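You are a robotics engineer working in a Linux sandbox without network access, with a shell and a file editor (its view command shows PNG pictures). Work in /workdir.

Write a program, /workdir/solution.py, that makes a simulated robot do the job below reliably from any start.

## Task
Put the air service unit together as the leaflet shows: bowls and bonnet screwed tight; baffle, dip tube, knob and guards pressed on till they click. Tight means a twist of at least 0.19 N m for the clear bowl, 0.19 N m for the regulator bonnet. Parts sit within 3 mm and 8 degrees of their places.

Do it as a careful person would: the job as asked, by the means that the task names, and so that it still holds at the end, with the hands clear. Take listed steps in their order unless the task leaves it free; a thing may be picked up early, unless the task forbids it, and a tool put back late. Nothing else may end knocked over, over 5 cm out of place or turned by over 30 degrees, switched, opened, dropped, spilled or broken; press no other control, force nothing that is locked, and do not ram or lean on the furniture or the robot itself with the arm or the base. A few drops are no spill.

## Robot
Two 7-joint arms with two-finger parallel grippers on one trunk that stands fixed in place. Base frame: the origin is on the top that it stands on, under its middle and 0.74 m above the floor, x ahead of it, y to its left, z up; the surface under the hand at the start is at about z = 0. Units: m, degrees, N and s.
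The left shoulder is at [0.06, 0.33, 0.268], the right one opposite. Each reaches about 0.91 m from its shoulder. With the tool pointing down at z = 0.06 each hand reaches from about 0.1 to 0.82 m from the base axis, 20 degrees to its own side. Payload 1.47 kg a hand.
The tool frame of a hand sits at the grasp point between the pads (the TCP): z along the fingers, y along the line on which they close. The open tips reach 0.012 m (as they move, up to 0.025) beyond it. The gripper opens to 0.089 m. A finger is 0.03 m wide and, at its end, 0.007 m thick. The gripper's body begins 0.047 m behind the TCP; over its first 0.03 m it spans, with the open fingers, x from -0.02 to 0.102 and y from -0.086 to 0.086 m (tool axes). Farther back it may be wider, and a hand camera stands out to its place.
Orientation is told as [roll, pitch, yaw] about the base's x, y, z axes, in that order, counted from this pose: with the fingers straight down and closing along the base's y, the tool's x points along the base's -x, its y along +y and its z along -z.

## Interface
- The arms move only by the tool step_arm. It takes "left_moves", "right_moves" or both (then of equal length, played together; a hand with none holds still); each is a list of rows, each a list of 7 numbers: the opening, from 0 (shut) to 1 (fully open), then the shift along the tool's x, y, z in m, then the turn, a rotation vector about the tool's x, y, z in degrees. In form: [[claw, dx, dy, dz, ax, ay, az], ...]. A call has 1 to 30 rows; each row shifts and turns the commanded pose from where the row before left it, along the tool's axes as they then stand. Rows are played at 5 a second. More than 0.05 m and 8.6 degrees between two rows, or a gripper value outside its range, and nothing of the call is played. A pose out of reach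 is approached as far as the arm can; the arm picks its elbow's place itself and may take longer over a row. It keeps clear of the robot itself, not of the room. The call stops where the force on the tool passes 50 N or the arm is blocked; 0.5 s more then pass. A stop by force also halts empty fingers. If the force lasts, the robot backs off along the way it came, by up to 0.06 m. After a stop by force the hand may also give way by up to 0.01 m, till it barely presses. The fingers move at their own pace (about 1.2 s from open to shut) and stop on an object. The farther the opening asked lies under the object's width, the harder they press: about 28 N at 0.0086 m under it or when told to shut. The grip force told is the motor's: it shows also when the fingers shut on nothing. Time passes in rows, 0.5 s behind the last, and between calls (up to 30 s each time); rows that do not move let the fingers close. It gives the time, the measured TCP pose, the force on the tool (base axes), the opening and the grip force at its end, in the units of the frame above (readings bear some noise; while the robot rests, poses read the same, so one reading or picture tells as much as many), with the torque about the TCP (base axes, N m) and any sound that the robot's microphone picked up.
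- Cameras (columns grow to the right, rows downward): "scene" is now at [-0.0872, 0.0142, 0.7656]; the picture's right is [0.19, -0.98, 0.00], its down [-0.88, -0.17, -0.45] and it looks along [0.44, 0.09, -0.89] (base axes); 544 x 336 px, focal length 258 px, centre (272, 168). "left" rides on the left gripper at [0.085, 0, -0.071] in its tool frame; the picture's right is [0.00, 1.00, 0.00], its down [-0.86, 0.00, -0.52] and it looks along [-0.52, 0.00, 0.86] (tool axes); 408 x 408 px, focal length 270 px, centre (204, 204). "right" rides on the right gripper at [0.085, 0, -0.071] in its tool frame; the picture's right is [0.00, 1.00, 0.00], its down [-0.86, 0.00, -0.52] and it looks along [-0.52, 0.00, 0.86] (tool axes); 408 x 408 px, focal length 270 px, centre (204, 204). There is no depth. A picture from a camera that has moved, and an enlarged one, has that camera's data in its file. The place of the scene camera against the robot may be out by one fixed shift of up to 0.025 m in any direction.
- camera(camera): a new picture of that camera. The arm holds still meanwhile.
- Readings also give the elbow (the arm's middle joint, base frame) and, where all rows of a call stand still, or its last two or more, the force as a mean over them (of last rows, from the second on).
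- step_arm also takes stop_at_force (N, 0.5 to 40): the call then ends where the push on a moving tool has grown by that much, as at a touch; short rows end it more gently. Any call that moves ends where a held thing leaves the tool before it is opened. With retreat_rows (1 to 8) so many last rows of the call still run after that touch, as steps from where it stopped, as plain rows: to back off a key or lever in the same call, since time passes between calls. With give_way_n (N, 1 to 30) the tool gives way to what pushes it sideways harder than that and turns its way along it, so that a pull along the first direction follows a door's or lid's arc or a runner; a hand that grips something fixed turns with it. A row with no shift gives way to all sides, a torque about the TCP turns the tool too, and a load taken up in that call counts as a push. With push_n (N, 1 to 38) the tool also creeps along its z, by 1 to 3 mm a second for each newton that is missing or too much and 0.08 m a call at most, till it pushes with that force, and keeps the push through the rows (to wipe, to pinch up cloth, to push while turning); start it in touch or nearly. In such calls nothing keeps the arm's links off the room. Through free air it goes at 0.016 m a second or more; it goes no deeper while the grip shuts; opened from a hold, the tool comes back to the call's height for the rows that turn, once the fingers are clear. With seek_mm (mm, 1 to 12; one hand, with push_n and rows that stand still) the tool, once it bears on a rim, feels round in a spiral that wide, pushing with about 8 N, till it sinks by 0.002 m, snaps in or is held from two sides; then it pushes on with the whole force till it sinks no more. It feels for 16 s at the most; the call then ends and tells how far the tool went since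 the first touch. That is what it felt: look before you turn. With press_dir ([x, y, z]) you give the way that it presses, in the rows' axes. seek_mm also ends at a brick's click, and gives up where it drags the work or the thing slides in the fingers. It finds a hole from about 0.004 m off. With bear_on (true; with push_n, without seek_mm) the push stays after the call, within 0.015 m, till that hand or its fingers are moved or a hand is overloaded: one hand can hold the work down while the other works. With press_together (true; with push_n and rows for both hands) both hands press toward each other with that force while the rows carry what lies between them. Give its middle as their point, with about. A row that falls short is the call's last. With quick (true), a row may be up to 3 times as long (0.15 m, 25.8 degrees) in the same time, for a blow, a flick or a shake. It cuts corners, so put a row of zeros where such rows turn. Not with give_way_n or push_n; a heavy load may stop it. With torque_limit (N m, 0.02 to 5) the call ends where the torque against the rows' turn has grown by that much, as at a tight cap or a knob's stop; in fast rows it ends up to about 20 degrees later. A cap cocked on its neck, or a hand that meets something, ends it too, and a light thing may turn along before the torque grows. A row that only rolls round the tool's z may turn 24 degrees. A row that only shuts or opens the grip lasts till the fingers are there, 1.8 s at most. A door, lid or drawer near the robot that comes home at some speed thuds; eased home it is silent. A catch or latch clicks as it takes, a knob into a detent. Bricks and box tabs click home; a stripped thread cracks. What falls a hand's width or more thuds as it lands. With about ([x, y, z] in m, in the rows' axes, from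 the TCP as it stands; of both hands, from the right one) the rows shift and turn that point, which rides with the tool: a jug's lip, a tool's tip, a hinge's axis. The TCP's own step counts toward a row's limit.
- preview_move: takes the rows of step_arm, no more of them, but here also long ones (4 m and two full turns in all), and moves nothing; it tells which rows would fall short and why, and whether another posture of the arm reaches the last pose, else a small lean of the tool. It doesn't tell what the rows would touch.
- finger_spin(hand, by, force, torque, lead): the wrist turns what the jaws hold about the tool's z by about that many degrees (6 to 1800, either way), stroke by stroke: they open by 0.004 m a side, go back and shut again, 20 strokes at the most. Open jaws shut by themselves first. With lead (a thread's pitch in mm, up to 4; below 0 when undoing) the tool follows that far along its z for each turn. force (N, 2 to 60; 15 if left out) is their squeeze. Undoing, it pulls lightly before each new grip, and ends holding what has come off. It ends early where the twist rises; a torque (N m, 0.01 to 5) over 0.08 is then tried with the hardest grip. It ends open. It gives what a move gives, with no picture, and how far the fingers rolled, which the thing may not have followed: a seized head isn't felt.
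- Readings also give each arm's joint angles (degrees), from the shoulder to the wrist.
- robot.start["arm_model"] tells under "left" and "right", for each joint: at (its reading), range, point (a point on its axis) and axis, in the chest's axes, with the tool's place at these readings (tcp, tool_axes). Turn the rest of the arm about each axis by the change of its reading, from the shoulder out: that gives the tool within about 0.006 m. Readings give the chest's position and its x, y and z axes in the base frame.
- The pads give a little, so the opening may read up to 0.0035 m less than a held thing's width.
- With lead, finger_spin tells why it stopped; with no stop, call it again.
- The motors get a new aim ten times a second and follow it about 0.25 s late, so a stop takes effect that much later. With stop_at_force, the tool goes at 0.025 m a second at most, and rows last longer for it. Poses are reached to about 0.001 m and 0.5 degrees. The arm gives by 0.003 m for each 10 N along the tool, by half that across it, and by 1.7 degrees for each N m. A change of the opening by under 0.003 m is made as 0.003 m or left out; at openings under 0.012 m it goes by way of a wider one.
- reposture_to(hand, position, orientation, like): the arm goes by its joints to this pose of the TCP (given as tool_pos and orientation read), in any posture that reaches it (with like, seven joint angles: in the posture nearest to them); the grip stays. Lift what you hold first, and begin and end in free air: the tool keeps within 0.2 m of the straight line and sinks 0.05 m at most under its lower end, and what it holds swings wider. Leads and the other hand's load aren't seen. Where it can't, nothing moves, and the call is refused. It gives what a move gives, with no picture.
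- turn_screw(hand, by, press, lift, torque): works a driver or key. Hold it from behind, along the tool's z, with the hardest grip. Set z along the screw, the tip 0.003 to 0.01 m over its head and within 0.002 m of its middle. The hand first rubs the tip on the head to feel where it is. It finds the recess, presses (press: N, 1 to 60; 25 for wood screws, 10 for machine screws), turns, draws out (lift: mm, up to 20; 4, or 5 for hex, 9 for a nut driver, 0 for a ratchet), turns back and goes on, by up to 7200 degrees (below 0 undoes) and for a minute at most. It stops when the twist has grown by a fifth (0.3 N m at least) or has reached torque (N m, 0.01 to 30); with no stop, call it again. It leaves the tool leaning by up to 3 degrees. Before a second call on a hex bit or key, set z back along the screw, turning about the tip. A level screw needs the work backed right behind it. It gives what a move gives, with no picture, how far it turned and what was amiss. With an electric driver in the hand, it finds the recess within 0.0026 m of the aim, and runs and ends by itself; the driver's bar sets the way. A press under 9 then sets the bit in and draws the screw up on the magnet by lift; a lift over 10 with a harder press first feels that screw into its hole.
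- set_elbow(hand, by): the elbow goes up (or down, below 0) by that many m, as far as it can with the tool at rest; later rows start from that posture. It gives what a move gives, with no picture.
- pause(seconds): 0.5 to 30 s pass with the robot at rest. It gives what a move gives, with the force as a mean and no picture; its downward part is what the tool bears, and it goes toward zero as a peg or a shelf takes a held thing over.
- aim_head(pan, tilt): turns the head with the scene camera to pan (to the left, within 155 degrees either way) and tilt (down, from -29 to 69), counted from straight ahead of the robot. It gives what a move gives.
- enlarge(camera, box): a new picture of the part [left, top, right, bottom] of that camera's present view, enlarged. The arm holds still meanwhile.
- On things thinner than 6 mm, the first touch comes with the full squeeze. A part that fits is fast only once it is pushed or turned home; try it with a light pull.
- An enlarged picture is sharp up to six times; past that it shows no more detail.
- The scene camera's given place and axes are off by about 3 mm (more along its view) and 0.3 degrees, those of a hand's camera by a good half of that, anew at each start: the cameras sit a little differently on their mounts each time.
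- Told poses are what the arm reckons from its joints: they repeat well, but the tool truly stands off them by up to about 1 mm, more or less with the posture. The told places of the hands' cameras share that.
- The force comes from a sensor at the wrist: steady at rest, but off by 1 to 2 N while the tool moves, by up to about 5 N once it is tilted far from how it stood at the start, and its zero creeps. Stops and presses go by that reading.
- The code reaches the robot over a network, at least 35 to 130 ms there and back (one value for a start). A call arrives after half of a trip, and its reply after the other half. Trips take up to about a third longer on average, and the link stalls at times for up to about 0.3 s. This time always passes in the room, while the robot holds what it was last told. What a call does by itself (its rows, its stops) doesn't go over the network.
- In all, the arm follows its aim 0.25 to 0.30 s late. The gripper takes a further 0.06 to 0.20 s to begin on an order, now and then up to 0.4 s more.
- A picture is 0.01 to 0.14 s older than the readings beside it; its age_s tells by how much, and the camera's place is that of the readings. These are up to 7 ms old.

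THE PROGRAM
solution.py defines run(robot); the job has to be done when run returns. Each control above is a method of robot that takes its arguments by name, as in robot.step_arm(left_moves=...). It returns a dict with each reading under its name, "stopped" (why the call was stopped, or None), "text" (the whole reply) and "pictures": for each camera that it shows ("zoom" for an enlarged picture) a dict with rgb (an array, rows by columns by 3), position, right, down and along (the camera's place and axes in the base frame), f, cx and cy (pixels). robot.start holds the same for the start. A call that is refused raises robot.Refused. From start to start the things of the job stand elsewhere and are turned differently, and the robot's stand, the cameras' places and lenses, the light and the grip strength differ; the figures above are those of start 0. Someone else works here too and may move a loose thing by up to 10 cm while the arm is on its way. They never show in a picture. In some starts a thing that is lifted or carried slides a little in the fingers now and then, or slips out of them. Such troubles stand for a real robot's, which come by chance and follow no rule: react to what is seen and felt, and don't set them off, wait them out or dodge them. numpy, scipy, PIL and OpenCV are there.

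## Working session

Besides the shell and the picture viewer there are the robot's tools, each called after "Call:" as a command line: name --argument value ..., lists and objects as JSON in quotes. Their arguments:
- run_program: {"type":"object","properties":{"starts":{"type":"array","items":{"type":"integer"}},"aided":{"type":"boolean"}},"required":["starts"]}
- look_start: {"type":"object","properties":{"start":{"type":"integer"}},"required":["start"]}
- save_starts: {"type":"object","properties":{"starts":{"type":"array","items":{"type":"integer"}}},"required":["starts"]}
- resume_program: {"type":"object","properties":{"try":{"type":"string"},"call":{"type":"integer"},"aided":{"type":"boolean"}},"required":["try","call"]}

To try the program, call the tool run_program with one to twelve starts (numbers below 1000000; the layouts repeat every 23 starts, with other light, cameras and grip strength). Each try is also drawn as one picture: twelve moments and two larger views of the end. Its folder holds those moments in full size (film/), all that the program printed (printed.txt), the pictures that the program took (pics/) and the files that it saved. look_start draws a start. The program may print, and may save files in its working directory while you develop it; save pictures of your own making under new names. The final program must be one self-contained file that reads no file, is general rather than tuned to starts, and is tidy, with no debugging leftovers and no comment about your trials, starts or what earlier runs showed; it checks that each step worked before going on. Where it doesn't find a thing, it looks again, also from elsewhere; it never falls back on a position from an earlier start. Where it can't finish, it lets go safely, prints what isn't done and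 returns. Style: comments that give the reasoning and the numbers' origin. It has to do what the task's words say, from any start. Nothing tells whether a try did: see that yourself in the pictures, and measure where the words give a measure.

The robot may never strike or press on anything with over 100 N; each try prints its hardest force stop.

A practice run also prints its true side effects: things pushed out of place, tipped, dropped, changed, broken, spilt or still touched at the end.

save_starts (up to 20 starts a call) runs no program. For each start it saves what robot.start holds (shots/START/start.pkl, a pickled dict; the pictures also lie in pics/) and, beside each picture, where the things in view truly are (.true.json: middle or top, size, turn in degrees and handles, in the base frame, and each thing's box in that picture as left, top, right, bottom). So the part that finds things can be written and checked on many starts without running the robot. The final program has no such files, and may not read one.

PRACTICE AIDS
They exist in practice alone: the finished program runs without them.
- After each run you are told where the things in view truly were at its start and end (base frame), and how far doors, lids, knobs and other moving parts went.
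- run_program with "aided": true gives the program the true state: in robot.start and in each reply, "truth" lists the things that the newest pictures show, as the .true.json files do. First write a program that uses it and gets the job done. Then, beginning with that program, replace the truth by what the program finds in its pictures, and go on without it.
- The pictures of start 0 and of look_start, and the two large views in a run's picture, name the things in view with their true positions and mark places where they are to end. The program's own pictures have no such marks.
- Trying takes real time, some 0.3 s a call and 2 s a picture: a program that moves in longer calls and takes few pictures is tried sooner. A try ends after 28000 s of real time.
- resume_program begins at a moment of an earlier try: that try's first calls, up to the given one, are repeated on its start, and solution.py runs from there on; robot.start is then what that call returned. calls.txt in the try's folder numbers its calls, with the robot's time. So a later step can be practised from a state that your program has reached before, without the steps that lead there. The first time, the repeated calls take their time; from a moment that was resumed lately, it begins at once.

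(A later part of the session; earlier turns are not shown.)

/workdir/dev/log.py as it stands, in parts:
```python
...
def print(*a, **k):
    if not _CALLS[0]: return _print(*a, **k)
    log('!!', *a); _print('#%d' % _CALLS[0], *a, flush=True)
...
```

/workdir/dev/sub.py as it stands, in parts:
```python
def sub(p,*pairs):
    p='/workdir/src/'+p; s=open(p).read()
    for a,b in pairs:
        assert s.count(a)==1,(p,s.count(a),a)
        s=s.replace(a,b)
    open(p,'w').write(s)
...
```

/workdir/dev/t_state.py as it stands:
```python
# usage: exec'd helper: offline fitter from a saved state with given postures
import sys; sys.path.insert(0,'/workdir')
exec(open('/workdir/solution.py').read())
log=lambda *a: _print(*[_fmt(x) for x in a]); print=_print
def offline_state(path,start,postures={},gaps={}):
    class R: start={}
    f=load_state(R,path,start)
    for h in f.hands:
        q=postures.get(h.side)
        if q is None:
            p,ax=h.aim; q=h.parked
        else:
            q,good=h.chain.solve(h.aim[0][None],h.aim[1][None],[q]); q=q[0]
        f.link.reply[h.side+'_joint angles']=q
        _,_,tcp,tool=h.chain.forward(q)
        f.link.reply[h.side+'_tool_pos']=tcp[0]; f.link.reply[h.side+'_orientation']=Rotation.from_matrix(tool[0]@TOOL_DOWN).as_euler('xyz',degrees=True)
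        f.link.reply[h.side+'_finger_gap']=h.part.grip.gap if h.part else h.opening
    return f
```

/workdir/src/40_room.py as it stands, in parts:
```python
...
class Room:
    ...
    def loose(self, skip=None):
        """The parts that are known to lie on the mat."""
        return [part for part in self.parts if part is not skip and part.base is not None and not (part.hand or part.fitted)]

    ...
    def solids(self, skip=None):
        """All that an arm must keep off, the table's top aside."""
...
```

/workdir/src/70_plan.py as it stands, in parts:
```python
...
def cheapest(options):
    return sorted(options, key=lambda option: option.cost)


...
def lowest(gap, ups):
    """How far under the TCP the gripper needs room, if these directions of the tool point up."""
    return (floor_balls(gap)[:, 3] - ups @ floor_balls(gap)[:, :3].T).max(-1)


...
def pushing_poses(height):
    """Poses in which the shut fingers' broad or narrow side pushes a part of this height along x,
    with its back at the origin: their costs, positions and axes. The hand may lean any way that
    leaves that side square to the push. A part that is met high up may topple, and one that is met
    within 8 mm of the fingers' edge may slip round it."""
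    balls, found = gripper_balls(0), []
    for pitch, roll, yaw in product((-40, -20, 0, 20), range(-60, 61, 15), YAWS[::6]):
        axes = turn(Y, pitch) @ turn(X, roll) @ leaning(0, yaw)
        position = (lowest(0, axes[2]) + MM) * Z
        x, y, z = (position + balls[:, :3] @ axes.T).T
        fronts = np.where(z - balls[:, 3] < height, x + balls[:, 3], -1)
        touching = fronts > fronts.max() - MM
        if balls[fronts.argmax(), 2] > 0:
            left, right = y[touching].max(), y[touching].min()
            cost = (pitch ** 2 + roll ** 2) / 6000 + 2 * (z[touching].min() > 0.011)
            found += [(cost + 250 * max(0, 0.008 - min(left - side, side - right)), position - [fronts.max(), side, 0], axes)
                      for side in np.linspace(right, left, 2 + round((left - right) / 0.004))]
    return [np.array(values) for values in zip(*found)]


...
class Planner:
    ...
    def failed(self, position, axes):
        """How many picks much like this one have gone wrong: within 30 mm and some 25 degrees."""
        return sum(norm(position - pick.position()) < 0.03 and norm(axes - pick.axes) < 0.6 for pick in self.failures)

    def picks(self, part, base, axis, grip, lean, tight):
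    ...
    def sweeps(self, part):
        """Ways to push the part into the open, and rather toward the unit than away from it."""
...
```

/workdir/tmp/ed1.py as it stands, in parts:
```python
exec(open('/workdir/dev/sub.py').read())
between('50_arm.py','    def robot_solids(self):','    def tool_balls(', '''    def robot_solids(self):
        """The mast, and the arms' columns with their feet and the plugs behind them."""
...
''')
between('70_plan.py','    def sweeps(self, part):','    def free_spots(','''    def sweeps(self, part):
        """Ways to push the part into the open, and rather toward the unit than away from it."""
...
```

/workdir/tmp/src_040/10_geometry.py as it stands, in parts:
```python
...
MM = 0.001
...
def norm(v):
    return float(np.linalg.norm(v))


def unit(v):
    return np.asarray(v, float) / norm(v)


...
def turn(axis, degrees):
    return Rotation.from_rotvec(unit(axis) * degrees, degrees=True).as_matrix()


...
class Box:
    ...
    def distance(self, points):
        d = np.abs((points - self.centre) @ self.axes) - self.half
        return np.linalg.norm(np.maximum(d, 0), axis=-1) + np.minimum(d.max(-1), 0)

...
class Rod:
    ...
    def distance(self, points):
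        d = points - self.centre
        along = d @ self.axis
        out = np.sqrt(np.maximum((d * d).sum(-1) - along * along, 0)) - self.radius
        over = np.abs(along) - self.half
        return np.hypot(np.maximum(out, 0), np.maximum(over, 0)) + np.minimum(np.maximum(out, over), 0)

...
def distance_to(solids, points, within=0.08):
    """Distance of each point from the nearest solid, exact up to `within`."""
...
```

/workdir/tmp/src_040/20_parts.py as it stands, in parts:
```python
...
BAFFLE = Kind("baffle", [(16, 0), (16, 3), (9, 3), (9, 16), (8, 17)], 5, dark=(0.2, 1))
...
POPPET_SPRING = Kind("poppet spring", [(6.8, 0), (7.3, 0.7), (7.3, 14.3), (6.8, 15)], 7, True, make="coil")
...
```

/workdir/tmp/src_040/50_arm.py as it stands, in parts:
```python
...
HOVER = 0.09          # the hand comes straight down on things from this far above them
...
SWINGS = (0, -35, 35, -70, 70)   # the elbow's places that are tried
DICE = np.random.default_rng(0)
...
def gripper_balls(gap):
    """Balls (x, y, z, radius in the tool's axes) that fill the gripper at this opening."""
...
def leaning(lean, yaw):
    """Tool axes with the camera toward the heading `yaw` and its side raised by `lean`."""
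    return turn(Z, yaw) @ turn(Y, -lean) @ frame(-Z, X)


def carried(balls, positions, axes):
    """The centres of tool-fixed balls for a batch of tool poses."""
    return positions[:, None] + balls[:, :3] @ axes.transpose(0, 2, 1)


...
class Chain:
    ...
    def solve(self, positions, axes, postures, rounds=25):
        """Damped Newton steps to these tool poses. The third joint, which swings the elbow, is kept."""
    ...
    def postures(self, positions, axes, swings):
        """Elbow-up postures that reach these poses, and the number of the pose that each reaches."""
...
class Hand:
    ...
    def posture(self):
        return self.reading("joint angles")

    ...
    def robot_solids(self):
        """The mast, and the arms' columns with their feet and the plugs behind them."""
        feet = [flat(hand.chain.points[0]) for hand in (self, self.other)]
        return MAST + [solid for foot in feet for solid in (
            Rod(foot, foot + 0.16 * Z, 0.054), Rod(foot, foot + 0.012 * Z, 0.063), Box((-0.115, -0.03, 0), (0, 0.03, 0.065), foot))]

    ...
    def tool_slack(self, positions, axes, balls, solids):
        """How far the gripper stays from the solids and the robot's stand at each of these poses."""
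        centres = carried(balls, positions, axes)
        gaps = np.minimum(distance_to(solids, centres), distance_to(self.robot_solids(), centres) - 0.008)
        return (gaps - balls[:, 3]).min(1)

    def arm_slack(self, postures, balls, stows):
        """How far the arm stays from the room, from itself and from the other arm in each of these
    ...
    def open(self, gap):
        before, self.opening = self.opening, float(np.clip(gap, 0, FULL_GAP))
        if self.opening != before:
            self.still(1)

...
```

```bash
cd /workdir; cat > tmp/t.py <<'EOF'
exec(open('/workdir/dev/t_sweep.py').read().split("if __name__")[0])
f=offline_state('040_start80/state331',11)
part=next(p for p in f.room.parts if p.kind is POPPET_SPRING); h=f.hands[1]
balls=gripper_balls(0)
for roll in (30,45,52,60):
  for pitch in (0,-20):
   for yaw in (0,90,180,270):
    axes=turn(Y,pitch)@turn(X,-roll)@leaning(0,yaw)
    if axes[1,2]>0: axes=turn(Y,pitch)@turn(X,roll)@leaning(0,yaw)
    position=(lowest(0,axes[2])+MM)*Z
    x,y,z=(position+balls[:,:3]@axes.T).T
    fronts=np.where(z-balls[:,3]<0.02,x+balls[:,3],-1); t=fronts>fronts.max()-MM
    out=[]
    for side in (y[t].min(),y[t].min()+0.003):
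        p=part.base+position-[fronts.max()+0.014,side,0]
        pts=p+np.linspace(0,0.12,13)[:,None]*X
        c=carried(balls,pts,np.tile(axes,(13,1,1)))
        out.append([round(1000*(s.distance(c)-balls[:,3]).min()) for s in h.robot_solids()+[h.room.solids(part)[0]] if (s.distance(c)-balls[:,3]).min()<0.03]+['room',round(1000*(distance_to(h.room.solids(part),c)-balls[:,3]).min())])
    print(roll,pitch,yaw,'tipz %.0f'%(1000*z[t].min()),'w %.0f'%(1000*np.ptp(y[t])),out)
print([(p.kind.name,p.base.round(3)) for p in f.room.loose() if norm(p.base-part.base)<0.25])
EOF
python3 tmp/t.py
```

```text
30 0 0 tipz 6 w 13 [[6, 13, 'room', 19], [3, 10, 'room', 21]]
30 0 90 tipz 25 w 0 [[3, 1, 27, 'room', 16], [0, 0, 24, 'room', 16]]
30 0 180 tipz 6 w 13 [[6, 13, 'room', 19], [3, 10, 'room', 21]]
30 0 270 tipz 25 w 0 [[-32, 1, 27, 'room', 43], [-32, 0, 24, 'room', 43]]
30 -20 0 tipz 15 w 0 [[0, 7, 29, 'room', 25], [-3, 4, 27, 'room', 28]]
30 -20 90 tipz 8 w 4 [[3, 1, 27, 'room', 15], [0, -1, 24, 'room', 14]]
30 -20 180 tipz 15 w 0 [[0, 7, 29, 'room', 25], [-3, 4, 27, 'room', 28]]
30 -20 270 tipz 8 w 4 [[-33, 1, 27, 'room', 43], [-36, -1, 24, 'room', 43]]
45 0 0 tipz 6 w 20 [[22, 13, 'room', 5], [19, 10, 'room', 7]]
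45 0 90 tipz 31 w 0 [[-72, -1, -17, 'room', 43], [-74, -1, -15, 'room', 43]]
45 0 180 tipz 6 w 20 [[22, 13, 'room', 5], [19, 10, 'room', 7]]
45 0 270 tipz 26 w 0 [[0, 3, 26, 'room', 23], [-3, 0, 23, 'room', 23]]
45 -20 0 tipz 15 w 0 [[17, 8, 'room', 11], [14, 5, 'room', 13]]
45 -20 90 tipz 31 w 0 [[-72, -1, -26, 'room', 43], [-75, -1, -23, 'room', 43]]
45 -20 180 tipz 15 w 0 [[17, 8, 'room', 11], [14, 5, 'room', 13]]
45 -20 270 tipz 8 w 0 [[2, 4, 27, 'room', 20], [-1, 1, 24, 'room', 20]]
52 0 0 tipz 28 w 0 [[-54, -5, -36, 'room', 43], [-57, -6, -36, 'room', 43]]
52 0 90 tipz 31 w 0 [[-64, 4, -13, 'room', 43], [-67, 2, -10, 'room', 43]]
52 0 180 tipz 28 w 0 [[-54, -5, -36, 'room', 43], [-57, -6, -36, 'room', 43]]
52 0 270 tipz 25 w 0 [[2, 2, 26, 'room', 9], [-1, 1, 23, 'room', 9]]
52 -20 0 tipz 16 w 0 [[17, 8, 'room', 4], [14, 5, 'room', 5]]
52 -20 90 tipz 31 w 0 [[-64, 4, -17, 'room', 43], [-67, 2, -17, 'room', 43]]
52 -20 180 tipz 16 w 0 [[17, 8, 'room', 4], [14, 5, 'room', 5]]
52 -20 270 tipz 8 w 4 [[6, 5, 30, 'room', 8], [3, 3, 27, 'room', 7]]
60 0 0 tipz 27 w 0 [[-51, -5, -35, 'room', 43], [-51, -8, -35, 'room', 43]]
60 0 90 tipz 31 w 0 [[-63, 4, -4, 'room', 43], [-60, 2, -4, 'room', 43]]
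60 0 180 tipz 27 w 0 [[-51, -5, -35, 'room', 43], [-51, -8, -35, 'room', 43]]
60 0 270 tipz 39 w 0 [[-60, -10, -35, 'room', 43], [-60, -10, -35, 'room', 43]]
60 -20 0 tipz 44 w 0 [[-53, -10, -34, 'room', 43], [-56, -10, -34, 'room', 43]]
60 -20 90 tipz 31 w 0 [[-62, 4, -8, 'room', 43], [-61, 2, -7, 'room', 43]]
60 -20 180 tipz 44 w 0 [[-53, -10, -34, 'room', 43], [-56, -10, -34, 'room', 43]]
60 -20 270 tipz 38 w 0 [[-63, -10, -41, 'room', 43], [-63, -10, -40, 'room', 43]]
[('poppet spring', array([ 0.048, -0.25 ,  0.   ])), ('diaphragm', array([ 0.046, -0.143,  0.   ]))]
```

```bash
cd /workdir; cat > tmp/t.py <<'EOF'
exec(open('/workdir/dev/t_sweep.py').read().split("if __name__")[0])
f=offline_state('040_start80/state331',11)
part=next(p for p in f.room.parts if p.kind is POPPET_SPRING); h=f.hands[1]
balls=gripper_balls(0); solids=f.room.solids(part)
for roll in (30,37,45):
  for pitch in (-10,0,10,20):
   for yaw in (0,180):
    axes=turn(Y,pitch)@turn(X,-roll)@leaning(0,yaw)
    if axes[1,2]>0: axes=turn(Y,pitch)@turn(X,roll)@leaning(0,yaw)
    position=(lowest(0,axes[2])+MM)*Z
    x,y,z=(position+balls[:,:3]@axes.T).T
    fronts=np.where(z-balls[:,3]<0.02,x+balls[:,3],-1); t=fronts>fronts.max()-MM
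    p=part.base+position-[fronts.max()+0.014,y[z<0.011].mean(),0]
    rise=HOVER*unit(Z-axes[:,2])
    way=[p+rise,p,p+0.04*X,p+0.08*X,p+0.12*X,p+0.12*X+rise]
    ts=[round(1000*h.tool_slack(w[None],axes[None],balls,solids)[0]) for w in way]
    for hh in f.hands:
        qs,which=hh.chain.postures(way[0][None],axes[None],SWINGS); res=[]
        for q in qs:
            r=[]
            for w in way:
                q2,good=hh.chain.solve(w[None],axes[None],q[None],rounds=12); q=q2[0]
                r.append(round(1000*hh.arm_slack(q2,balls,hh.other.stows).max()) if good[0] else None)
            res.append((round(q[2]),r))
        res=[r for r in res if None not in r[1]]
        print(roll,pitch,yaw,hh.side,ts,max(res,key=lambda r:min(r[1])) if res else None)
EOF
python3 tmp/t.py; grep -E "plan poppet spring|swept" runs/038_start57/log.txt | cut -c1-300
```

```text
30 -10 0 left [35, 7, -4, -2, 19, 35] (0, [26, 12, -6, -4, 17, 31])
30 -10 0 right [35, 7, -4, -2, 19, 35] None
30 -10 180 left [35, 7, -4, -2, 19, 35] (0, [26, 12, -6, -4, 17, 31])
30 -10 180 right [35, 7, -4, -2, 19, 35] None
30 0 0 left [30, 7, -5, 4, 25, 35] (70, [26, 5, -7, 2, 27, 44])
30 0 0 right [30, 7, -5, 4, 25, 35] None
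30 0 180 left [30, 7, -5, 4, 25, 35] (35, [26, 5, -7, 2, 27, 44])
30 0 180 right [30, 7, -5, 4, 25, 35] None
30 10 0 left [23, 1, -6, 4, 22, 35] (70, [19, -1, -8, 7, 32, 53])
30 10 0 right [23, 1, -6, 4, 22, 35] (70, [-13, -14, -15, -10, -1, 18])
30 10 180 left [23, 1, -6, 4, 22, 35] (70, [19, -1, -8, 7, 35, 55])
30 10 180 right [23, 1, -6, 4, 22, 35] (70, [-13, -14, -15, -10, -1, 11])
30 20 0 left [18, -4, -5, 3, 21, 35] (0, [15, -6, -7, 11, 30, 57])
30 20 0 right [18, -4, -5, 3, 21, 35] (70, [-10, -12, -7, 2, 16, 22])
30 20 180 left [18, -4, -5, 3, 21, 35] (0, [15, -6, -7, 13, 34, 58])
30 20 180 right [18, -4, -5, 3, 21, 35] None
37 -10 0 left [35, 6, -1, 3, 23, 35] (0, [-51, -54, -36, -9, 6, 22])
37 -10 0 right [35, 6, -1, 3, 23, 35] (0, [-3, 16, 2, 4, 23, 43])
37 -10 180 left [35, 6, -1, 3, 23, 35] (0, [-3, 16, 2, 4, 23, 43])
37 -10 180 right [35, 6, -1, 3, 23, 35] (0, [-3, 16, 2, 4, 23, 43])
37 0 0 left [35, 6, 0, 3, 23, 35] (-35, [26, 12, 1, 9, 32, 54])
37 0 0 right [35, 6, 0, 3, 23, 35] (0, [26, 12, 1, 9, 32, 54])
37 0 180 left [35, 6, 0, 3, 23, 35] (-35, [26, 12, 1, 9, 32, 54])
37 0 180 right [35, 6, 0, 3, 23, 35] (0, [26, 12, 1, 9, 32, 54])
37 10 0 left [35, 6, -1, 3, 22, 35] (0, [-31, -17, 1, 13, 32, 57])
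37 10 0 right [35, 6, -1, 3, 22, 35] (0, [32, 7, 1, 13, 32, 57])
37 10 180 left [35, 6, -1, 3, 22, 35] (0, [32, 7, 1, 14, 36, 61])
37 10 180 right [35, 6, -1, 3, 22, 35] (0, [32, 7, 1, 14, 36, 58])
37 20 0 left [32, 5, -1, 4, 16, 35] (35, [5, 3, 3, 12, 30, 59])
37 20 0 right [32, 5, -1, 4, 16, 35] (0, [30, 3, 3, 12, 30, 58])
37 20 180 left [32, 5, -1, 4, 22, 35] (0, [30, 3, 3, 18, 33, 60])
37 20 180 right [32, 5, -1, 4, 22, 35] (0, [30, 3, 3, 18, 34, 57])
45 -10 0 left [35, 6, 0, 3, 23, 35] (35, [-30, -12, 7, 14, 32, 56])
45 -10 0 right [35, 6, 0, 3, 23, 35] (0, [-30, -12, 7, 14, 32, 56])
45 -10 180 left [35, 6, 0, 3, 23, 35] (35, [-30, -12, 7, 14, 32, 58])
45 -10 180 right [35, 6, 0, 3, 23, 35] (0, [-30, -12, 7, 14, 32, 59])
45 0 0 left [35, 6, 0, 4, 23, 35] (-35, [2, -15, -5, 15, 34, 59])
45 0 0 right [35, 6, 0, 4, 23, 35] (0, [3, 3, 11, 15, 34, 59])
45 0 180 left [35, 6, 0, 4, 23, 35] (70, [3, 3, 11, 19, 27, 62])
45 0 180 right [35, 6, 0, 4, 23, 35] (0, [3, 3, 11, 19, 39, 59])
45 10 0 left [35, 6, 0, 4, 23, 35] (0, [-24, -1, 11, 13, 32, 57])
45 10 0 right [35, 6, 0, 4, 23, 35] (0, [36, 17, 11, 13, 32, 58])
45 10 180 left [35, 6, 0, 4, 23, 35] (-35, [36, -7, 12, 19, 26, 65])
45 10 180 right [35, 6, 0, 4, 23, 35] (0, [36, 17, 12, 19, 36, 58])
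45 20 0 left [35, 7, 0, 5, 14, 35] (35, [-7, 14, 10, 12, 31, 64])
45 20 0 right [35, 7, 0, 5, 14, 35] (0, [44, 14, 10, 12, 31, 58])
45 20 180 left [35, 7, 0, 5, 23, 35] (-35, [47, 11, 12, 18, 1, 51])
45 20 180 right [35, 7, 0, 5, 23, 35] (0, [47, 14, 12, 18, 35, 58])
#338 plan poppet spring left 2.2644 0 None [-30.3, 2.58, 29.42] 0 0 [0.0, 0.0233, 0.0869] [0.12, 0.0, 0.0] [54.52, 16.51, 35.0, 131.43, -57.57, 8.67, -38.84] [65.34, -7.75, -50.0, 83.44, -6.05, 101.5, 14.41]
#352 swept poppet spring [0.12, 0.0, 0.0] [0.0155, -0.236, 0.0267] [-0.6, 0.1, 0.2]
#362 plan poppet spring right 2.5190 0 None [30.3, -4.49, 29.45] 0 0 [0.0, 0.0344, 0.0831] [0.12, 0.0, 0.0] [98.14, -12.05, 0.0, 155.8, 5.83, 81.01, 94.87] [-21.5, -27.9, -0.5, 115.0, -0.1, 92.9, -22.0]
#372 swept poppet spring [0.12, 0.0, 0.0] [0.1367, -0.2329, 0.0239] [-1.6, -0.5, -2.7]
#378 plan poppet spring left 1.3786 -30 -30 [15.25, 0.0, 27.23] 14.6000 28.6000 [0.0, 0.0, 0.09] None [73.65, 22.73, 0.0, 110.94, 43.6, 39.53, 85.94] [65.34, -7.75, -50.0, 83.44, -6.05, 101.5, 14.41]
#403 plan poppet spring left 0.0507 0 None [0.0, 0.0, 32.67] 14.6000 28.6000 [0.0, 0.0, 0.09] None [74.45, 9.53, 0.0, 123.86, 0.01, 46.62, 59.43] [65.34, -7.75, -50.0, 83.44, -6.05, 101.5, 14.41]
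```

```bash
cd /workdir; cat > tmp/p.py <<'EOF'
exec(open('/workdir/dev/sub.py').read())
sub('50_arm.py',("distance_to(self.robot_solids(), centres) - 0.008)","distance_to(self.robot_solids(), centres) - 0.005)"))
sub('70_plan.py',("2 + round((left - right) / 0.004))","2 + round((left - right) / 0.003))"))
EOF
python3 tmp/p.py; ./build.sh dev/log.py
cat > tmp/t.py <<'EOF'
exec(open('/workdir/dev/t_sweep.py').read().split("if __name__")[0])
import glob
for path,lay,kind,base in (('040_start80/state331',11,POPPET_SPRING,None),('040_start34/state367',11,POPPET_SPRING,None),('040_start80/state331',11,POPPET_SPRING,[0.072,-0.259,0]),('040_start79/state283',10,POPPET_SPRING,None),('038_start55/state213',9,BAFFLE,None)):
    fs=sorted(glob.glob('runs/'+path.split('/')[0]+'/state*'))
    n=int(path[-3:]); p=[x for x in fs if int(x[-7:-4])<=n][-1][5:-4]
    f=offline_state(p,lay)
    part=next(p for p in f.room.parts if p.kind is kind)
    if base: part.base=np.array(base)
    if part.base is None: part.base,part.axis=np.array([0.0012,0.073,0.0155]),unit([0.7637,-0.4432,-0.4695])
    print(p,part.base,part.axis)
    for k in range(4):
        t=time.time(); ps=cheapest(f.planner.sweeps(part))
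        if not ps: print('none'); break
        q=ps[0]; print('  ',q.hand.side,'%.2f'%q.cost,q.sweep.round(3),'z',q.axes[:,2].round(2),'x',q.axes[:,0].round(2),q.position().round(4),q.posture.round(),'%.1fs'%(time.time()-t))
        f.planner.failures.append(q)
EOF
python3 tmp/t.py
```

```text
2373 solution.py
040_start80/state331 [ 4.80273636e-02 -2.50117778e-01  1.17961196e-16] [0. 0. 1.]
   right 3.71 [0.12 0.   0.  ] z [ 0.   -0.71 -0.71] x [1. 0. 0.] [ 0.0167 -0.2371  0.024 ] [ 98. -13.   0. 157.   6.  81.  95.] 1.7s
   right 3.76 [0.12 0.   0.  ] z [ 0.   -0.71 -0.71] x [-1.  0. -0.] [ 0.0167 -0.2371  0.024 ] [ 98. -13.   0. 157.   6.  81. -85.] 1.2s
   right 4.71 [0.12 0.   0.  ] z [ 0.   -0.71 -0.71] x [1. 0. 0.] [ 0.0167 -0.2371  0.024 ] [ 98. -13.   0. 157.   6.  81.  95.] 1.5s
   right 4.76 [0.12 0.   0.  ] z [ 0.   -0.71 -0.71] x [-1.  0. -0.] [ 0.0167 -0.2371  0.024 ] [ 98. -13.   0. 157.   6.  81. -85.] 1.4s
040_start34/state367 [ 4.67679450e-02 -2.50022227e-01  2.28983499e-16] [0. 0. 1.]
   right 3.92 [0.12 0.   0.  ] z [ 0.   -0.71 -0.71] x [1. 0. 0.] [ 0.0155 -0.237   0.024 ] [ 99. -13.   0. 157.   6.  81.  95.] 1.5s
   right 3.96 [0.12 0.   0.  ] z [ 0.   -0.71 -0.71] x [-1.  0. -0.] [ 0.0155 -0.237   0.024 ] [ 99. -13.   0. 157.   6.  81. -85.] 1.6s
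   right 4.92 [0.12 0.   0.  ] z [ 0.   -0.71 -0.71] x [1. 0. 0.] [ 0.0155 -0.237   0.024 ] [ 99. -13.   0. 157.   6.  81.  95.] 1.6s
   right 4.96 [0.12 0.   0.  ] z [ 0.   -0.71 -0.71] x [-1.  0. -0.] [ 0.0155 -0.237   0.024 ] [ 99. -13.   0. 157.   6.  81. -85.] 1.8s
040_start80/state331 [ 0.072 -0.259  0.   ] [0. 0. 1.]
none
040_start79/state283 [ 1.40182105e-01 -2.94163286e-01  6.93889390e-18] [0. 0. 1.]
   left 0.56 [-0.021  0.077  0.   ] z [-0.68 -0.18 -0.71] x [ 0.26 -0.97  0.  ] [ 0.1585 -0.3216  0.024 ] [ 64.  52.   0.  68.  46.  76. -28.] 1.3s
   right 0.62 [-0.021  0.077  0.   ] z [-0.68 -0.18 -0.71] x [-0.26  0.97  0.  ] [ 0.1585 -0.3216  0.024 ] [ 12. -13.   0. 156.  -2.  81. -92.] 1.1s
   left 0.75 [ 0.04  -0.069  0.   ] z [-0.61 -0.35 -0.71] x [ 0.5  -0.87  0.  ] [ 0.1337 -0.2618  0.024 ] [ 66.  30.   0. 105.  57.  57. -32.] 1.0s
   left 0.89 [ 0.04  -0.069  0.   ] z [-0.61 -0.35 -0.71] x [-0.5   0.87 -0.  ] [ 0.1337 -0.2618  0.024 ] [ 66.  30.   0. 105.  57.  57. 148.] 0.8s
038_start55/state213 [0.0012 0.073  0.0155] [ 0.76366404 -0.44317913 -0.46947789]
   left 4.60 [0.077 0.021 0.   ] z [ 0.62 -0.57 -0.54] x [-0.74 -0.2  -0.64] [-0.0346  0.0714  0.0475] [159. -11.   0. 159. -51.  75.  11.] 1.4s
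   left 4.72 [0.077 0.021 0.   ] z [ 0.62 -0.57 -0.54] x [0.74 0.2  0.64] [-0.0442  0.0688  0.0281] [ 159.   -5.    0.  157.  -52.   72. -166.] 1.2s
   left 5.60 [0.077 0.021 0.   ] z [ 0.62 -0.57 -0.54] x [-0.74 -0.2  -0.64] [-0.0346  0.0714  0.0475] [159. -11.   0. 159. -51.  75.  11.] 1.4s
   right 6.87 [-0.077  0.021  0.   ] z [-0.62 -0.57 -0.54] x [ 0.74 -0.2  -0.64] [0.0439 0.073  0.0475] [ 73.  39.   0.  87.  26. 105.  65.] 1.1s
```

```bash
cd /workdir; cat > tmp/p.py <<'EOF'
exec(open('/workdir/dev/sub.py').read())
sub('70_plan.py',('''        """How many picks much like this one have gone wrong: within 30 mm and some 25 degrees."""
        return sum(norm(position - pick.position()) < 0.03 and norm(axes - pick.axes) < 0.6 for pick in self.failures)
''','''        """A cost for the picks much like this one that have gone wrong: within 30 mm and some 25
        degrees. It is partly left to chance, so that a new attempt differs a little from the last."""
        alike = sum(norm(position - pick.position()) < 0.03 and norm(axes - pick.axes) < 0.6 for pick in self.failures)
        return alike * DICE.uniform(1, 2)
'''))
EOF
python3 tmp/p.py; ./build.sh dev/log.py; python3 dev/t_plan.py 0 5 10 11 2>&1 | tail -30 | cut -c1-200
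```

```text
2375 solution.py
0 swirlri:L1.8(-15>-15)L0.6 filter element:unseen poppet:unseen bowl:L1.4(15>15)R1.0(-30>60)R0.1 guard:R3.9(0>74)R0.4(0>-16)R0.1 42s
5 filtere:R0.6(15>15)L0.1 diptube:R0.9(0>0)R2.3(-30>64)R0.1 poppet spring:unseen poppet:unseen diaphra:R3.7(-30>-30)L0.1 bonnet:unseen bowl:L2.2(-15>-15)R1.0(-30>60)R0.3 guard:R1.1(0>0)R1.1(-30>60)R0.
10 poppet spring:unseen poppet:unseen mainspr:R0.7(-30>-30)L0.1 bowl:L2.4(0>78)R0.4(0>12)R0.1 guard:L2.2(0>74)L0.4(0>-16)L0.1 39s
11 swirl ring:unseen filtere:L0.7(-30>-30)R0.1 baffle:unseen diptube:R1.8(0>0)R2.7(-15>75)L0.2 poppet spring:unseen poppet:unseen diaphra:R2.0(-30>-30)L0.2 bonnet:R2.6(0>75)L0.6(15>-9)R0.5 bowl:L2.4(0
```

Call:
run_program --starts '[34,80,103,126,69,102,81,82,83,84,85,86]' --aided true

```text
start 34: the program ran to its end; ended at 1590 s after 910 calls; force stops 0; side effects: none; picture: runs/042_start34/film.png
truly, at the start (base frame, m): filter element middle [0.154, 0.182, 0.017], turned -5.0 degrees; brass poppet middle [0.21, -0.045, 0.009], turned 54.0 degrees; regulator diaphragm middle [0.046, -0.143, 0.01], turned 73.0 degrees; main spring middle [0.289, -0.183, 0.018], turned -44.0 degrees; spring button middle [0.312, -0.37, 0.006], turned 94.0 degrees; clear bowl middle [0.376, 0.316, 0.022], turned -11.0 degrees; bowl guard middle [0.304, 0.474, 0.026], turned -165.0 degrees; clear bowl middle [0.39, 0.066, 0.022], turned -46.0 degrees; bowl guard middle [0.22, 0.35, 0.026], turned -168.0 degrees; regulator bonnet middle [0.474, -0.252, 0.021], turned 26.0 degrees; regulator knob middle [0.408, -0.165, 0.011], turned 53.0 degrees; dip tube middle [0.24, 0.062, 0.009], turned 71.0 degrees; leaflet middle [0.577, 0.09, 0.133], turned -90.0 degrees
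truly, at the end (base frame, m): filter baffle middle [0.298, 0.178, 0.119], turned -76.0 degrees; clear bowl middle [0.298, 0.002, 0.106], turned 19.0 degrees; bowl guard middle [0.298, 0.178, 0.088], turned -60.0 degrees; clear bowl middle [0.298, 0.178, 0.106], turned -71.0 degrees; bowl guard middle [0.298, 0.002, 0.088], turned 42.0 degrees; regulator bonnet middle [0.298, 0.09, 0.11], turned 17.0 degrees; regulator knob middle [0.298, 0.09, 0.145], turned 113.0 degrees; dip tube middle [0.298, 0.002, 0.096], turned -113.0 degrees
#849 guard: the guard has slid in the fingers
#907 The unit is put together.

start 80: the program ran to its end; ended at 1472 s after 896 calls; force stops 0; side effects: none; picture: runs/042_start80/film.png
truly, at the start (base frame, m): filter element middle [0.154, 0.183, 0.017], turned -5.0 degrees; regulator diaphragm middle [0.046, -0.143, 0.01], turned 73.0 degrees; main spring middle [0.289, -0.183, 0.018], turned -44.0 degrees; spring button middle [0.312, -0.37, 0.006], turned 94.0 degrees; clear bowl middle [0.376, 0.316, 0.022], turned -11.0 degrees; bowl guard middle [0.304, 0.474, 0.026], turned -165.0 degrees; clear bowl middle [0.39, 0.066, 0.022], turned -46.0 degrees; bowl guard middle [0.22, 0.35, 0.026], turned -168.0 degrees; regulator bonnet middle [0.474, -0.252, 0.021], turned 26.0 degrees; regulator knob middle [0.408, -0.165, 0.011], turned 53.0 degrees; dip tube middle [0.24, 0.062, 0.009], turned 71.0 degrees; leaflet middle [0.577, 0.09, 0.133], turned -90.0 degrees
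truly, at the end (base frame, m): filter baffle middle [0.298, 0.178, 0.119], turned -16.0 degrees; clear bowl middle [0.298, 0.002, 0.106], turned 6.0 degrees; bowl guard middle [0.298, 0.178, 0.088], turned -120.0 degrees; clear bowl middle [0.298, 0.178, 0.106], turned 139.0 degrees; bowl guard middle [0.298, 0.002, 0.088], turned -88.0 degrees; regulator bonnet middle [0.298, 0.09, 0.11], turned 49.0 degrees; regulator knob middle [0.298, 0.09, 0.145], turned 113.0 degrees; dip tube middle [0.298, 0.002, 0.096], turned -92.0 degrees
#339 poppet spring: the robot won't move its left arm that way
#462 main spring: things are not where they seemed to be
#480 main spring: things are not where they seemed to be
#877 guard: the guard did not click
#889 The unit is put together.

start 103: the program ran to its end; ended at 1560 s after 982 calls; force stops 0; side effects: none; picture: runs/042_start103/film.png
truly, at the start (base frame, m): swirl ring middle [0.179, 0.428, 0.005], turned -170.0 degrees; filter element middle [0.154, 0.183, 0.017], turned -5.0 degrees; poppet spring middle [0.046, -0.25, 0.008], turned 85.0 degrees; regulator diaphragm middle [0.046, -0.143, 0.01], turned 73.0 degrees; main spring middle [0.289, -0.183, 0.018], turned -44.0 degrees; spring button middle [0.312, -0.37, 0.006], turned 94.0 degrees; filter baffle middle [0.222, 0.547, 0.009], turned 89.0 degrees; clear bowl middle [0.376, 0.316, 0.022], turned -11.0 degrees; bowl guard middle [0.304, 0.474, 0.026], turned -165.0 degrees; clear bowl middle [0.39, 0.066, 0.022], turned -46.0 degrees; bowl guard middle [0.22, 0.35, 0.026], turned -168.0 degrees; regulator bonnet middle [0.474, -0.252, 0.021], turned 26.0 degrees; regulator knob middle [0.408, -0.165, 0.011], turned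 53.0 degrees; dip tube middle [0.24, 0.062, 0.009], turned 71.0 degrees; leaflet middle [0.577, 0.09, 0.133], turned -90.0 degrees
truly, at the end (base frame, m): 
#473 main spring: the main spring slipped out of the fingers
#591 bonnet: the bonnet slipped out of the fingers
#722 bowl: the bowl has slid in the fingers
#918 guard: the guard slipped out of the fingers
#980 The unit is put together.

start 126: the program ran to its end; ended at 1522 s after 875 calls; force stops 0; side effects: none; picture: runs/042_start126/film.png
truly, at the start (base frame, m): swirl ring middle [0.179, 0.428, 0.005], turned -170.0 degrees; filter element middle [0.154, 0.183, 0.017], turned -5.0 degrees; regulator diaphragm middle [0.046, -0.143, 0.01], turned 73.0 degrees; main spring middle [0.289, -0.183, 0.018], turned -44.0 degrees; spring button middle [0.312, -0.37, 0.006], turned 94.0 degrees; clear bowl middle [0.376, 0.316, 0.022], turned -11.0 degrees; bowl guard middle [0.304, 0.474, 0.026], turned -165.0 degrees; clear bowl middle [0.39, 0.066, 0.022], turned -46.0 degrees; bowl guard middle [0.22, 0.35, 0.026], turned -168.0 degrees; regulator bonnet middle [0.474, -0.252, 0.021], turned 26.0 degrees; regulator knob middle [0.408, -0.165, 0.011], turned 53.0 degrees; dip tube middle [0.24, 0.062, 0.009], turned 71.0 degrees; leaflet middle [0.577, 0.09, 0.133], turned -90.0 degrees
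truly, at the end (base frame, m): swirl ring middle [0.298, 0.178, 0.071], turned -144.0 degrees; filter baffle middle [0.298, 0.178, 0.119], turned 74.0 degrees; clear bowl middle [0.298, 0.002, 0.106], turned -3.0 degrees; bowl guard middle [0.298, 0.178, 0.088], turned -150.0 degrees; clear bowl middle [0.298, 0.178, 0.106], turned -173.0 degrees; bowl guard middle [0.298, 0.002, 0.088], turned -46.0 degrees; regulator bonnet middle [0.298, 0.09, 0.11], turned -28.0 degrees; regulator knob middle [0.298, 0.09, 0.145], turned 68.0 degrees; dip tube middle [0.298, 0.002, 0.096], turned -121.0 degrees
#195 filter element: things are not where they seemed to be
#580 bonnet: things are not where they seemed to be
#873 The unit is put together.

start 69: the program ran to its end; ended at 1393 s after 802 calls; force stops 0; side effects: none; picture: runs/042_start69/film.png
truly, at the start (base frame, m): swirl ring middle [0.286, 0.38, 0.005], turned 99.0 degrees; filter element middle [0.205, 0.468, 0.017], turned 115.0 degrees; poppet spring middle [0.278, 0.201, 0.008], turned -73.0 degrees; brass poppet middle [0.34, -0.265, 0.009], turned -104.0 degrees; regulator diaphragm middle [0.434, -0.113, 0.01], turned 49.0 degrees; main spring middle [0.255, -0.09, 0.018], turned 69.0 degrees; spring button middle [0.274, 0.043, 0.006], turned -44.0 degrees; filter baffle middle [0.364, 0.392, 0.009], turned 163.0 degrees; clear bowl middle [0.235, 0.109, 0.022], turned -171.0 degrees; bowl guard middle [0.394, 0.494, 0.026], turned -119.0 degrees; clear bowl middle [0.101, 0.158, 0.022], turned 54.0 degrees; bowl guard middle [0.237, 0.297, 0.026], turned -9.0 degrees; regulator bonnet middle [0.582, -0.138, 0.021], turned -88.0 degrees; regulator knob middle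 [0.094, -0.085, 0.011], turned -171.0 degrees; dip tube middle [0.462, 0.136, 0.009], turned 97.0 degrees; leaflet middle [0.61, 0.165, 0.133], turned -90.0 degrees
truly, at the end (base frame, m): filter baffle middle [0.348, 0.228, 0.119], turned 150.0 degrees; clear bowl middle [0.348, 0.228, 0.106], turned -83.0 degrees; bowl guard middle [0.348, 0.228, 0.088], turned -165.0 degrees; clear bowl middle [0.348, 0.052, 0.106], turned -109.0 degrees; bowl guard middle [0.348, 0.052, 0.088], turned 100.0 degrees; regulator bonnet middle [0.348, 0.14, 0.11], turned -40.0 degrees; regulator knob middle [0.348, 0.14, 0.145], turned -103.0 degrees; dip tube middle [0.348, 0.052, 0.096], turned 29.0 degrees
#237 dip tube: things are not where they seemed to be
#799 The unit is put together.

start 102: the program ran to its end; ended at 1510 s after 886 calls; force stops 0; side effects: none; picture: runs/042_start102/film.png
truly, at the start (base frame, m): swirl ring middle [0.265, -0.011, 0.005], turned -117.0 degrees; filter element middle [0.362, 0.288, 0.017], turned -45.0 degrees; regulator diaphragm middle [0.476, -0.195, 0.01], turned 109.0 degrees; main spring middle [0.105, -0.058, 0.018], turned 152.0 degrees; spring button middle [0.465, -0.273, 0.006], turned 156.0 degrees; filter baffle middle [0.229, 0.052, 0.009], turned 32.0 degrees; clear bowl middle [0.482, 0.367, 0.022], turned 25.0 degrees; bowl guard middle [0.44, 0.198, 0.026], turned 163.0 degrees; clear bowl middle [0.471, -0.039, 0.022], turned -48.0 degrees; bowl guard middle [0.247, 0.317, 0.026], turned 71.0 degrees; regulator bonnet middle [0.277, -0.222, 0.021], turned 91.0 degrees; regulator knob middle [0.37, -0.397, 0.011], turned 85.0 degrees; dip tube middle [0.389, -0.179, 0.009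], turned 37.0 degrees; leaflet middle [0.627, 0.04, 0.133], turned -90.0 degrees
truly, at the end (base frame, m): filter baffle middle [0.348, 0.128, 0.119], turned 62.0 degrees; clear bowl middle [0.348, 0.128, 0.106], turned 94.0 degrees; bowl guard middle [0.348, -0.048, 0.088], turned -102.0 degrees; clear bowl middle [0.348, -0.048, 0.106], turned 111.0 degrees; bowl guard middle [0.348, 0.128, 0.088], turned 61.0 degrees; regulator bonnet middle [0.348, 0.04, 0.11], turned 11.0 degrees; regulator knob middle [0.348, 0.04, 0.145], turned -155.0 degrees; dip tube middle [0.348, -0.048, 0.096], turned -40.0 degrees
#269 poppet spring: the hand was held up on its way to the poppet spring
#285 poppet spring: the hand was held up on its way to the poppet spring
#303 poppet spring: the hand was held up on its way to the poppet spring
#637 bowl: the bowl does not go down
#833 guard: the guard has slid in the fingers
#884 The unit is put together.

start 81: the program ran to its end; ended at 1420 s after 807 calls; force stops 0; side effects: none; picture: runs/042_start81/film.png
truly, at the start (base frame, m): filter element middle [0.185, 0.287, 0.017], turned -93.0 degrees; brass poppet middle [0.394, -0.115, 0.009], turned 60.0 degrees; regulator diaphragm middle [0.277, -0.291, 0.01], turned 42.0 degrees; main spring middle [0.216, -0.148, 0.018], turned 33.0 degrees; spring button middle [0.135, 0.13, 0.006], turned 100.0 degrees; filter baffle middle [0.269, 0.149, 0.009], turned 178.0 degrees; clear bowl middle [0.445, 0.305, 0.022], turned -173.0 degrees; bowl guard middle [0.483, 0.403, 0.026], turned -84.0 degrees; clear bowl middle [0.174, -0.238, 0.022], turned 63.0 degrees; bowl guard middle [0.468, 0.051, 0.026], turned -31.0 degrees; regulator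 bonnet middle [0.434, -0.241, 0.021], turned -131.0 degrees; regulator knob middle [0.185, -0.334, 0.011], turned 176.0 degrees; dip tube middle [0.233, -0.049, 0.009], turned -87.0 degrees; leaflet middle [0.627, 0.09, 0.133], turned -90.0 degrees
truly, at the end (base frame, m): filter baffle middle [0.348, 0.178, 0.119], turned 178.0 degrees; clear bowl middle [0.348, 0.178, 0.106], turned 49.0 degrees; bowl guard middle [0.348, 0.178, 0.088], turned -105.0 degrees; clear bowl middle [0.348, 0.002, 0.106], turned 107.0 degrees; bowl guard middle [0.348, 0.002, 0.088], turned -105.0 degrees; regulator bonnet middle [0.348, 0.09, 0.11], turned 19.0 degrees; regulator knob middle [0.348, 0.09, 0.145], turned 162.0 degrees; dip tube middle [0.348, 0.002, 0.096], turned -59.0 degrees
#805 The unit is put together.

start 82: the program ran to its end; ended at 1192 s after 706 calls; force stops 0; side effects: none; picture: runs/042_start82/film.png
truly, at the start (base frame, m): swirl ring middle [0.437, 0.176, 0.005], turned 128.0 degrees; filter element middle [0.387, 0.339, 0.017], turned -38.0 degrees; regulator diaphragm middle [0.246, 0.149, 0.01], turned -76.0 degrees; main spring middle [0.442, -0.014, 0.018], turned 43.0 degrees; spring button middle [0.342, -0.052, 0.006], turned 82.0 degrees; filter baffle middle [0.477, 0.297, 0.009], turned -10.0 degrees; clear bowl middle [0.343, 0.545, 0.022], turned -2.0 degrees; bowl guard middle [0.59, 0.532, 0.026], turned -121.0 degrees; clear bowl middle [0.223, 0.007, 0.022], turned 29.0 degrees; bowl guard middle [0.3, 0.421, 0.026], turned 77.0 degrees; regulator bonnet middle [0.523, -0.22, 0.021], turned 178.0 degrees; regulator knob middle [0.347, -0.276, 0.011], turned 85.0 degrees; dip tube middle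 [0.215, -0.125, 0.009], turned -137.0 degrees; leaflet middle [0.627, 0.14, 0.133], turned -90.0 degrees
truly, at the end (base frame, m): filter baffle middle [0.348, 0.228, 0.119], turned -41.0 degrees; clear bowl middle [0.348, 0.228, 0.106], turned -158.0 degrees; bowl guard middle [0.348, 0.052, 0.088], turned 106.0 degrees; clear bowl middle [0.348, 0.052, 0.106], turned -38.0 degrees; bowl guard middle [0.348, 0.228, 0.088], turned 88.0 degrees; regulator bonnet middle [0.348, 0.14, 0.11], turned -87.0 degrees; regulator knob middle [0.348, 0.14, 0.145], turned -171.0 degrees; dip tube middle [0.348, 0.052, 0.096], turned 44.0 degrees
#701 The unit is put together.

start 83: the program ran to its end; ended at 1513 s after 872 calls; force stops 0; side effects: none; picture: runs/042_start83/film.png
truly, at the start (base frame, m): swirl ring middle [0.08, 0.202, 0.005], turned -178.0 degrees; filter element middle [0.264, 0.384, 0.017], turned 124.0 degrees; brass poppet middle [0.423, -0.174, 0.009], turned 177.0 degrees; regulator diaphragm middle [0.233, -0.324, 0.01], turned -15.0 degrees; main spring middle [0.317, -0.338, 0.018], turned -2.0 degrees; spring button middle [0.316, -0.415, 0.006], turned -161.0 degrees; filter baffle middle [0.265, 0.091, 0.009], turned -6.0 degrees; clear bowl middle [0.149, -0.159, 0.022], turned -22.0 degrees; bowl guard middle [0.392, -0.009, 0.026], turned -83.0 degrees; clear bowl middle [0.145, -0.047, 0.022], turned 122.0 degrees; bowl guard middle [0.435, 0.237, 0.026], turned 172.0 degrees; regulator bonnet middle [0.32, -0.561, 0.021], turned 157.0 degrees; regulator knob middle [-0.005, -0.198, 0.011], turned -67.0 degrees; dip tube middle [0.414, -0.114, 0.009], turned 63.0 degrees; stroke adjuster middle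 [0.318, -0.795, 0.036], turned -90.0 degrees; leaflet middle [0.577, -0.11, 0.133], turned -90.0 degrees
truly, at the end (base frame, m): 
#133 swirl ring: the right arm finds no clear way
#546 knob: the left arm finds no clear way
#870 The unit is put together.

start 84: the program ran to its end; ended at 1252 s after 731 calls; force stops 0; side effects: none; picture: runs/042_start84/film.png
truly, at the start (base frame, m): swirl ring middle [0.181, 0.19, 0.005], turned -27.0 degrees; filter element middle [0.442, 0.157, 0.017], turned -119.0 degrees; poppet spring middle [0.425, -0.078, 0.008], turned -100.0 degrees; brass poppet middle [0.264, 0.024, 0.009], turned 146.0 degrees; regulator diaphragm middle [0.173, -0.274, 0.01], turned -27.0 degrees; main spring middle [0.41, -0.339, 0.018], turned 63.0 degrees; spring button middle [0.222, 0.074, 0.006], turned -54.0 degrees; filter baffle middle [0.412, 0.23, 0.009], turned 149.0 degrees; clear bowl middle [0.242, 0.278, 0.022], turned 26.0 degrees; bowl guard middle [0.449, 0.359, 0.026], turned 102.0 degrees; clear bowl middle [0.458, 0.05, 0.022], turned -51.0 degrees; bowl guard middle [0.443, 0.493, 0.026], turned -138.0 degrees; regulator bonnet middle [0.565, -0.308, 0.021], turned 68.0 degrees; regulator knob middle [0.291, -0.418, 0.011], turned -96.0 degrees; dip tube middle [0.302, -0.176, 0.009], turned -106.0 degrees; leaflet middle [0.627, 0.04, 0.133], turned -90.0 degrees
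truly, at the end (base frame, m): filter baffle middle [0.348, 0.128, 0.119], turned 149.0 degrees; clear bowl middle [0.348, 0.128, 0.106], turned 50.0 degrees; bowl guard middle [0.348, -0.048, 0.088], turned -165.0 degrees; clear bowl middle [0.348, -0.048, 0.106], turned -98.0 degrees; bowl guard middle [0.348, 0.128, 0.088], turned -164.0 degrees; regulator bonnet middle [0.348, 0.04, 0.11], turned -23.0 degrees; regulator knob middle [0.348, 0.04, 0.145], turned -81.0 degrees; dip tube middle [0.348, -0.048, 0.096], turned 137.0 degrees
#728 The unit is put together.

start 85: the program ran to its end; ended at 1507 s after 886 calls; force stops 0; side effects: none; picture: runs/042_start85/film.png
truly, at the start (base frame, m): swirl ring middle [0.407, 0.045, 0.005], turned 98.0 degrees; filter element middle [0.351, 0.469, 0.017], turned 67.0 degrees; poppet spring middle [0.45, -0.351, 0.008], turned -35.0 degrees; brass poppet middle [0.49, -0.255, 0.009], turned 25.0 degrees; regulator diaphragm middle [0.097, 0.095, 0.01], turned -86.0 degrees; main spring middle [0.235, -0.188, 0.018], turned -81.0 degrees; filter baffle middle [0.369, 0.207, 0.009], turned -10.0 degrees; clear bowl middle [0.194, 0.149, 0.022], turned -62.0 degrees; bowl guard middle [0.023, 0.178, 0.026], turned -124.0 degrees; clear bowl middle [0.414, -0.042, 0.022], turned -134.0 degrees; bowl guard middle [0.239, 0.265, 0.026], turned -73.0 degrees; regulator bonnet middle [0.224, -0.032, 0.021], turned 61.0 degrees; regulator knob middle [0.204, -0.27, 0.011], turned -36.0 degrees; dip tube middle [0.426, 0.152, 0.009], turned 176.0 degrees; leaflet middle [0.577, 0.09, 0.133], turned -90.0 degrees
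truly, at the end (base frame, m): 
#883 The unit is put together.

start 86: the program ran to its end; ended at 1298 s after 762 calls; force stops 0; side effects: none; picture: runs/042_start86/film.png
truly, at the start (base frame, m): swirl ring middle [0.389, 0.299, 0.005], turned 77.0 degrees; filter element middle [0.213, 0.297, 0.017], turned 171.0 degrees; poppet spring middle [0.312, -0.205, 0.008], turned -129.0 degrees; regulator diaphragm middle [0.24, 0.066, 0.01], turned -2.0 degrees; main spring middle [0.467, -0.108, 0.018], turned -81.0 degrees; spring button middle [0.421, -0.097, 0.006], turned 72.0 degrees; filter baffle middle [0.5, 0.348, 0.009], turned -35.0 degrees; clear bowl middle [0.234, -0.022, 0.022], turned 132.0 degrees; bowl guard middle [0.397, 0.437, 0.026], turned 128.0 degrees; clear bowl middle [0.18, -0.25, 0.022], turned -159.0 degrees; bowl guard middle [0.427, 0.219, 0.026], turned -108.0 degrees; regulator bonnet middle [0.534, -0.222, 0.021], turned 137.0 degrees; regulator knob middle [0.339, -0.322, 0.011], turned 110.0 degrees; dip tube middle [0.412, 0.079, 0.009], turned 79.0 degrees; leaflet middle [0.617, 0.097, 0.133], turned -88.0 degrees
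truly, at the end (base frame, m): filter baffle middle [0.348, 0.128, 0.119], turned -34.0 degrees; clear bowl middle [0.348, 0.128, 0.106], turned -53.0 degrees; bowl guard middle [0.348, 0.128, 0.088], turned -164.0 degrees; clear bowl middle [0.348, -0.048, 0.106], turned -34.0 degrees; bowl guard middle [0.348, -0.048, 0.088], turned 61.0 degrees; regulator bonnet middle [0.348, 0.04, 0.11], turned -23.0 degrees; regulator knob middle [0.348, 0.04, 0.145], turned -160.0 degrees; dip tube middle [0.348, -0.048, 0.096], turned -146.0 degrees
#759 The unit is put together.
```

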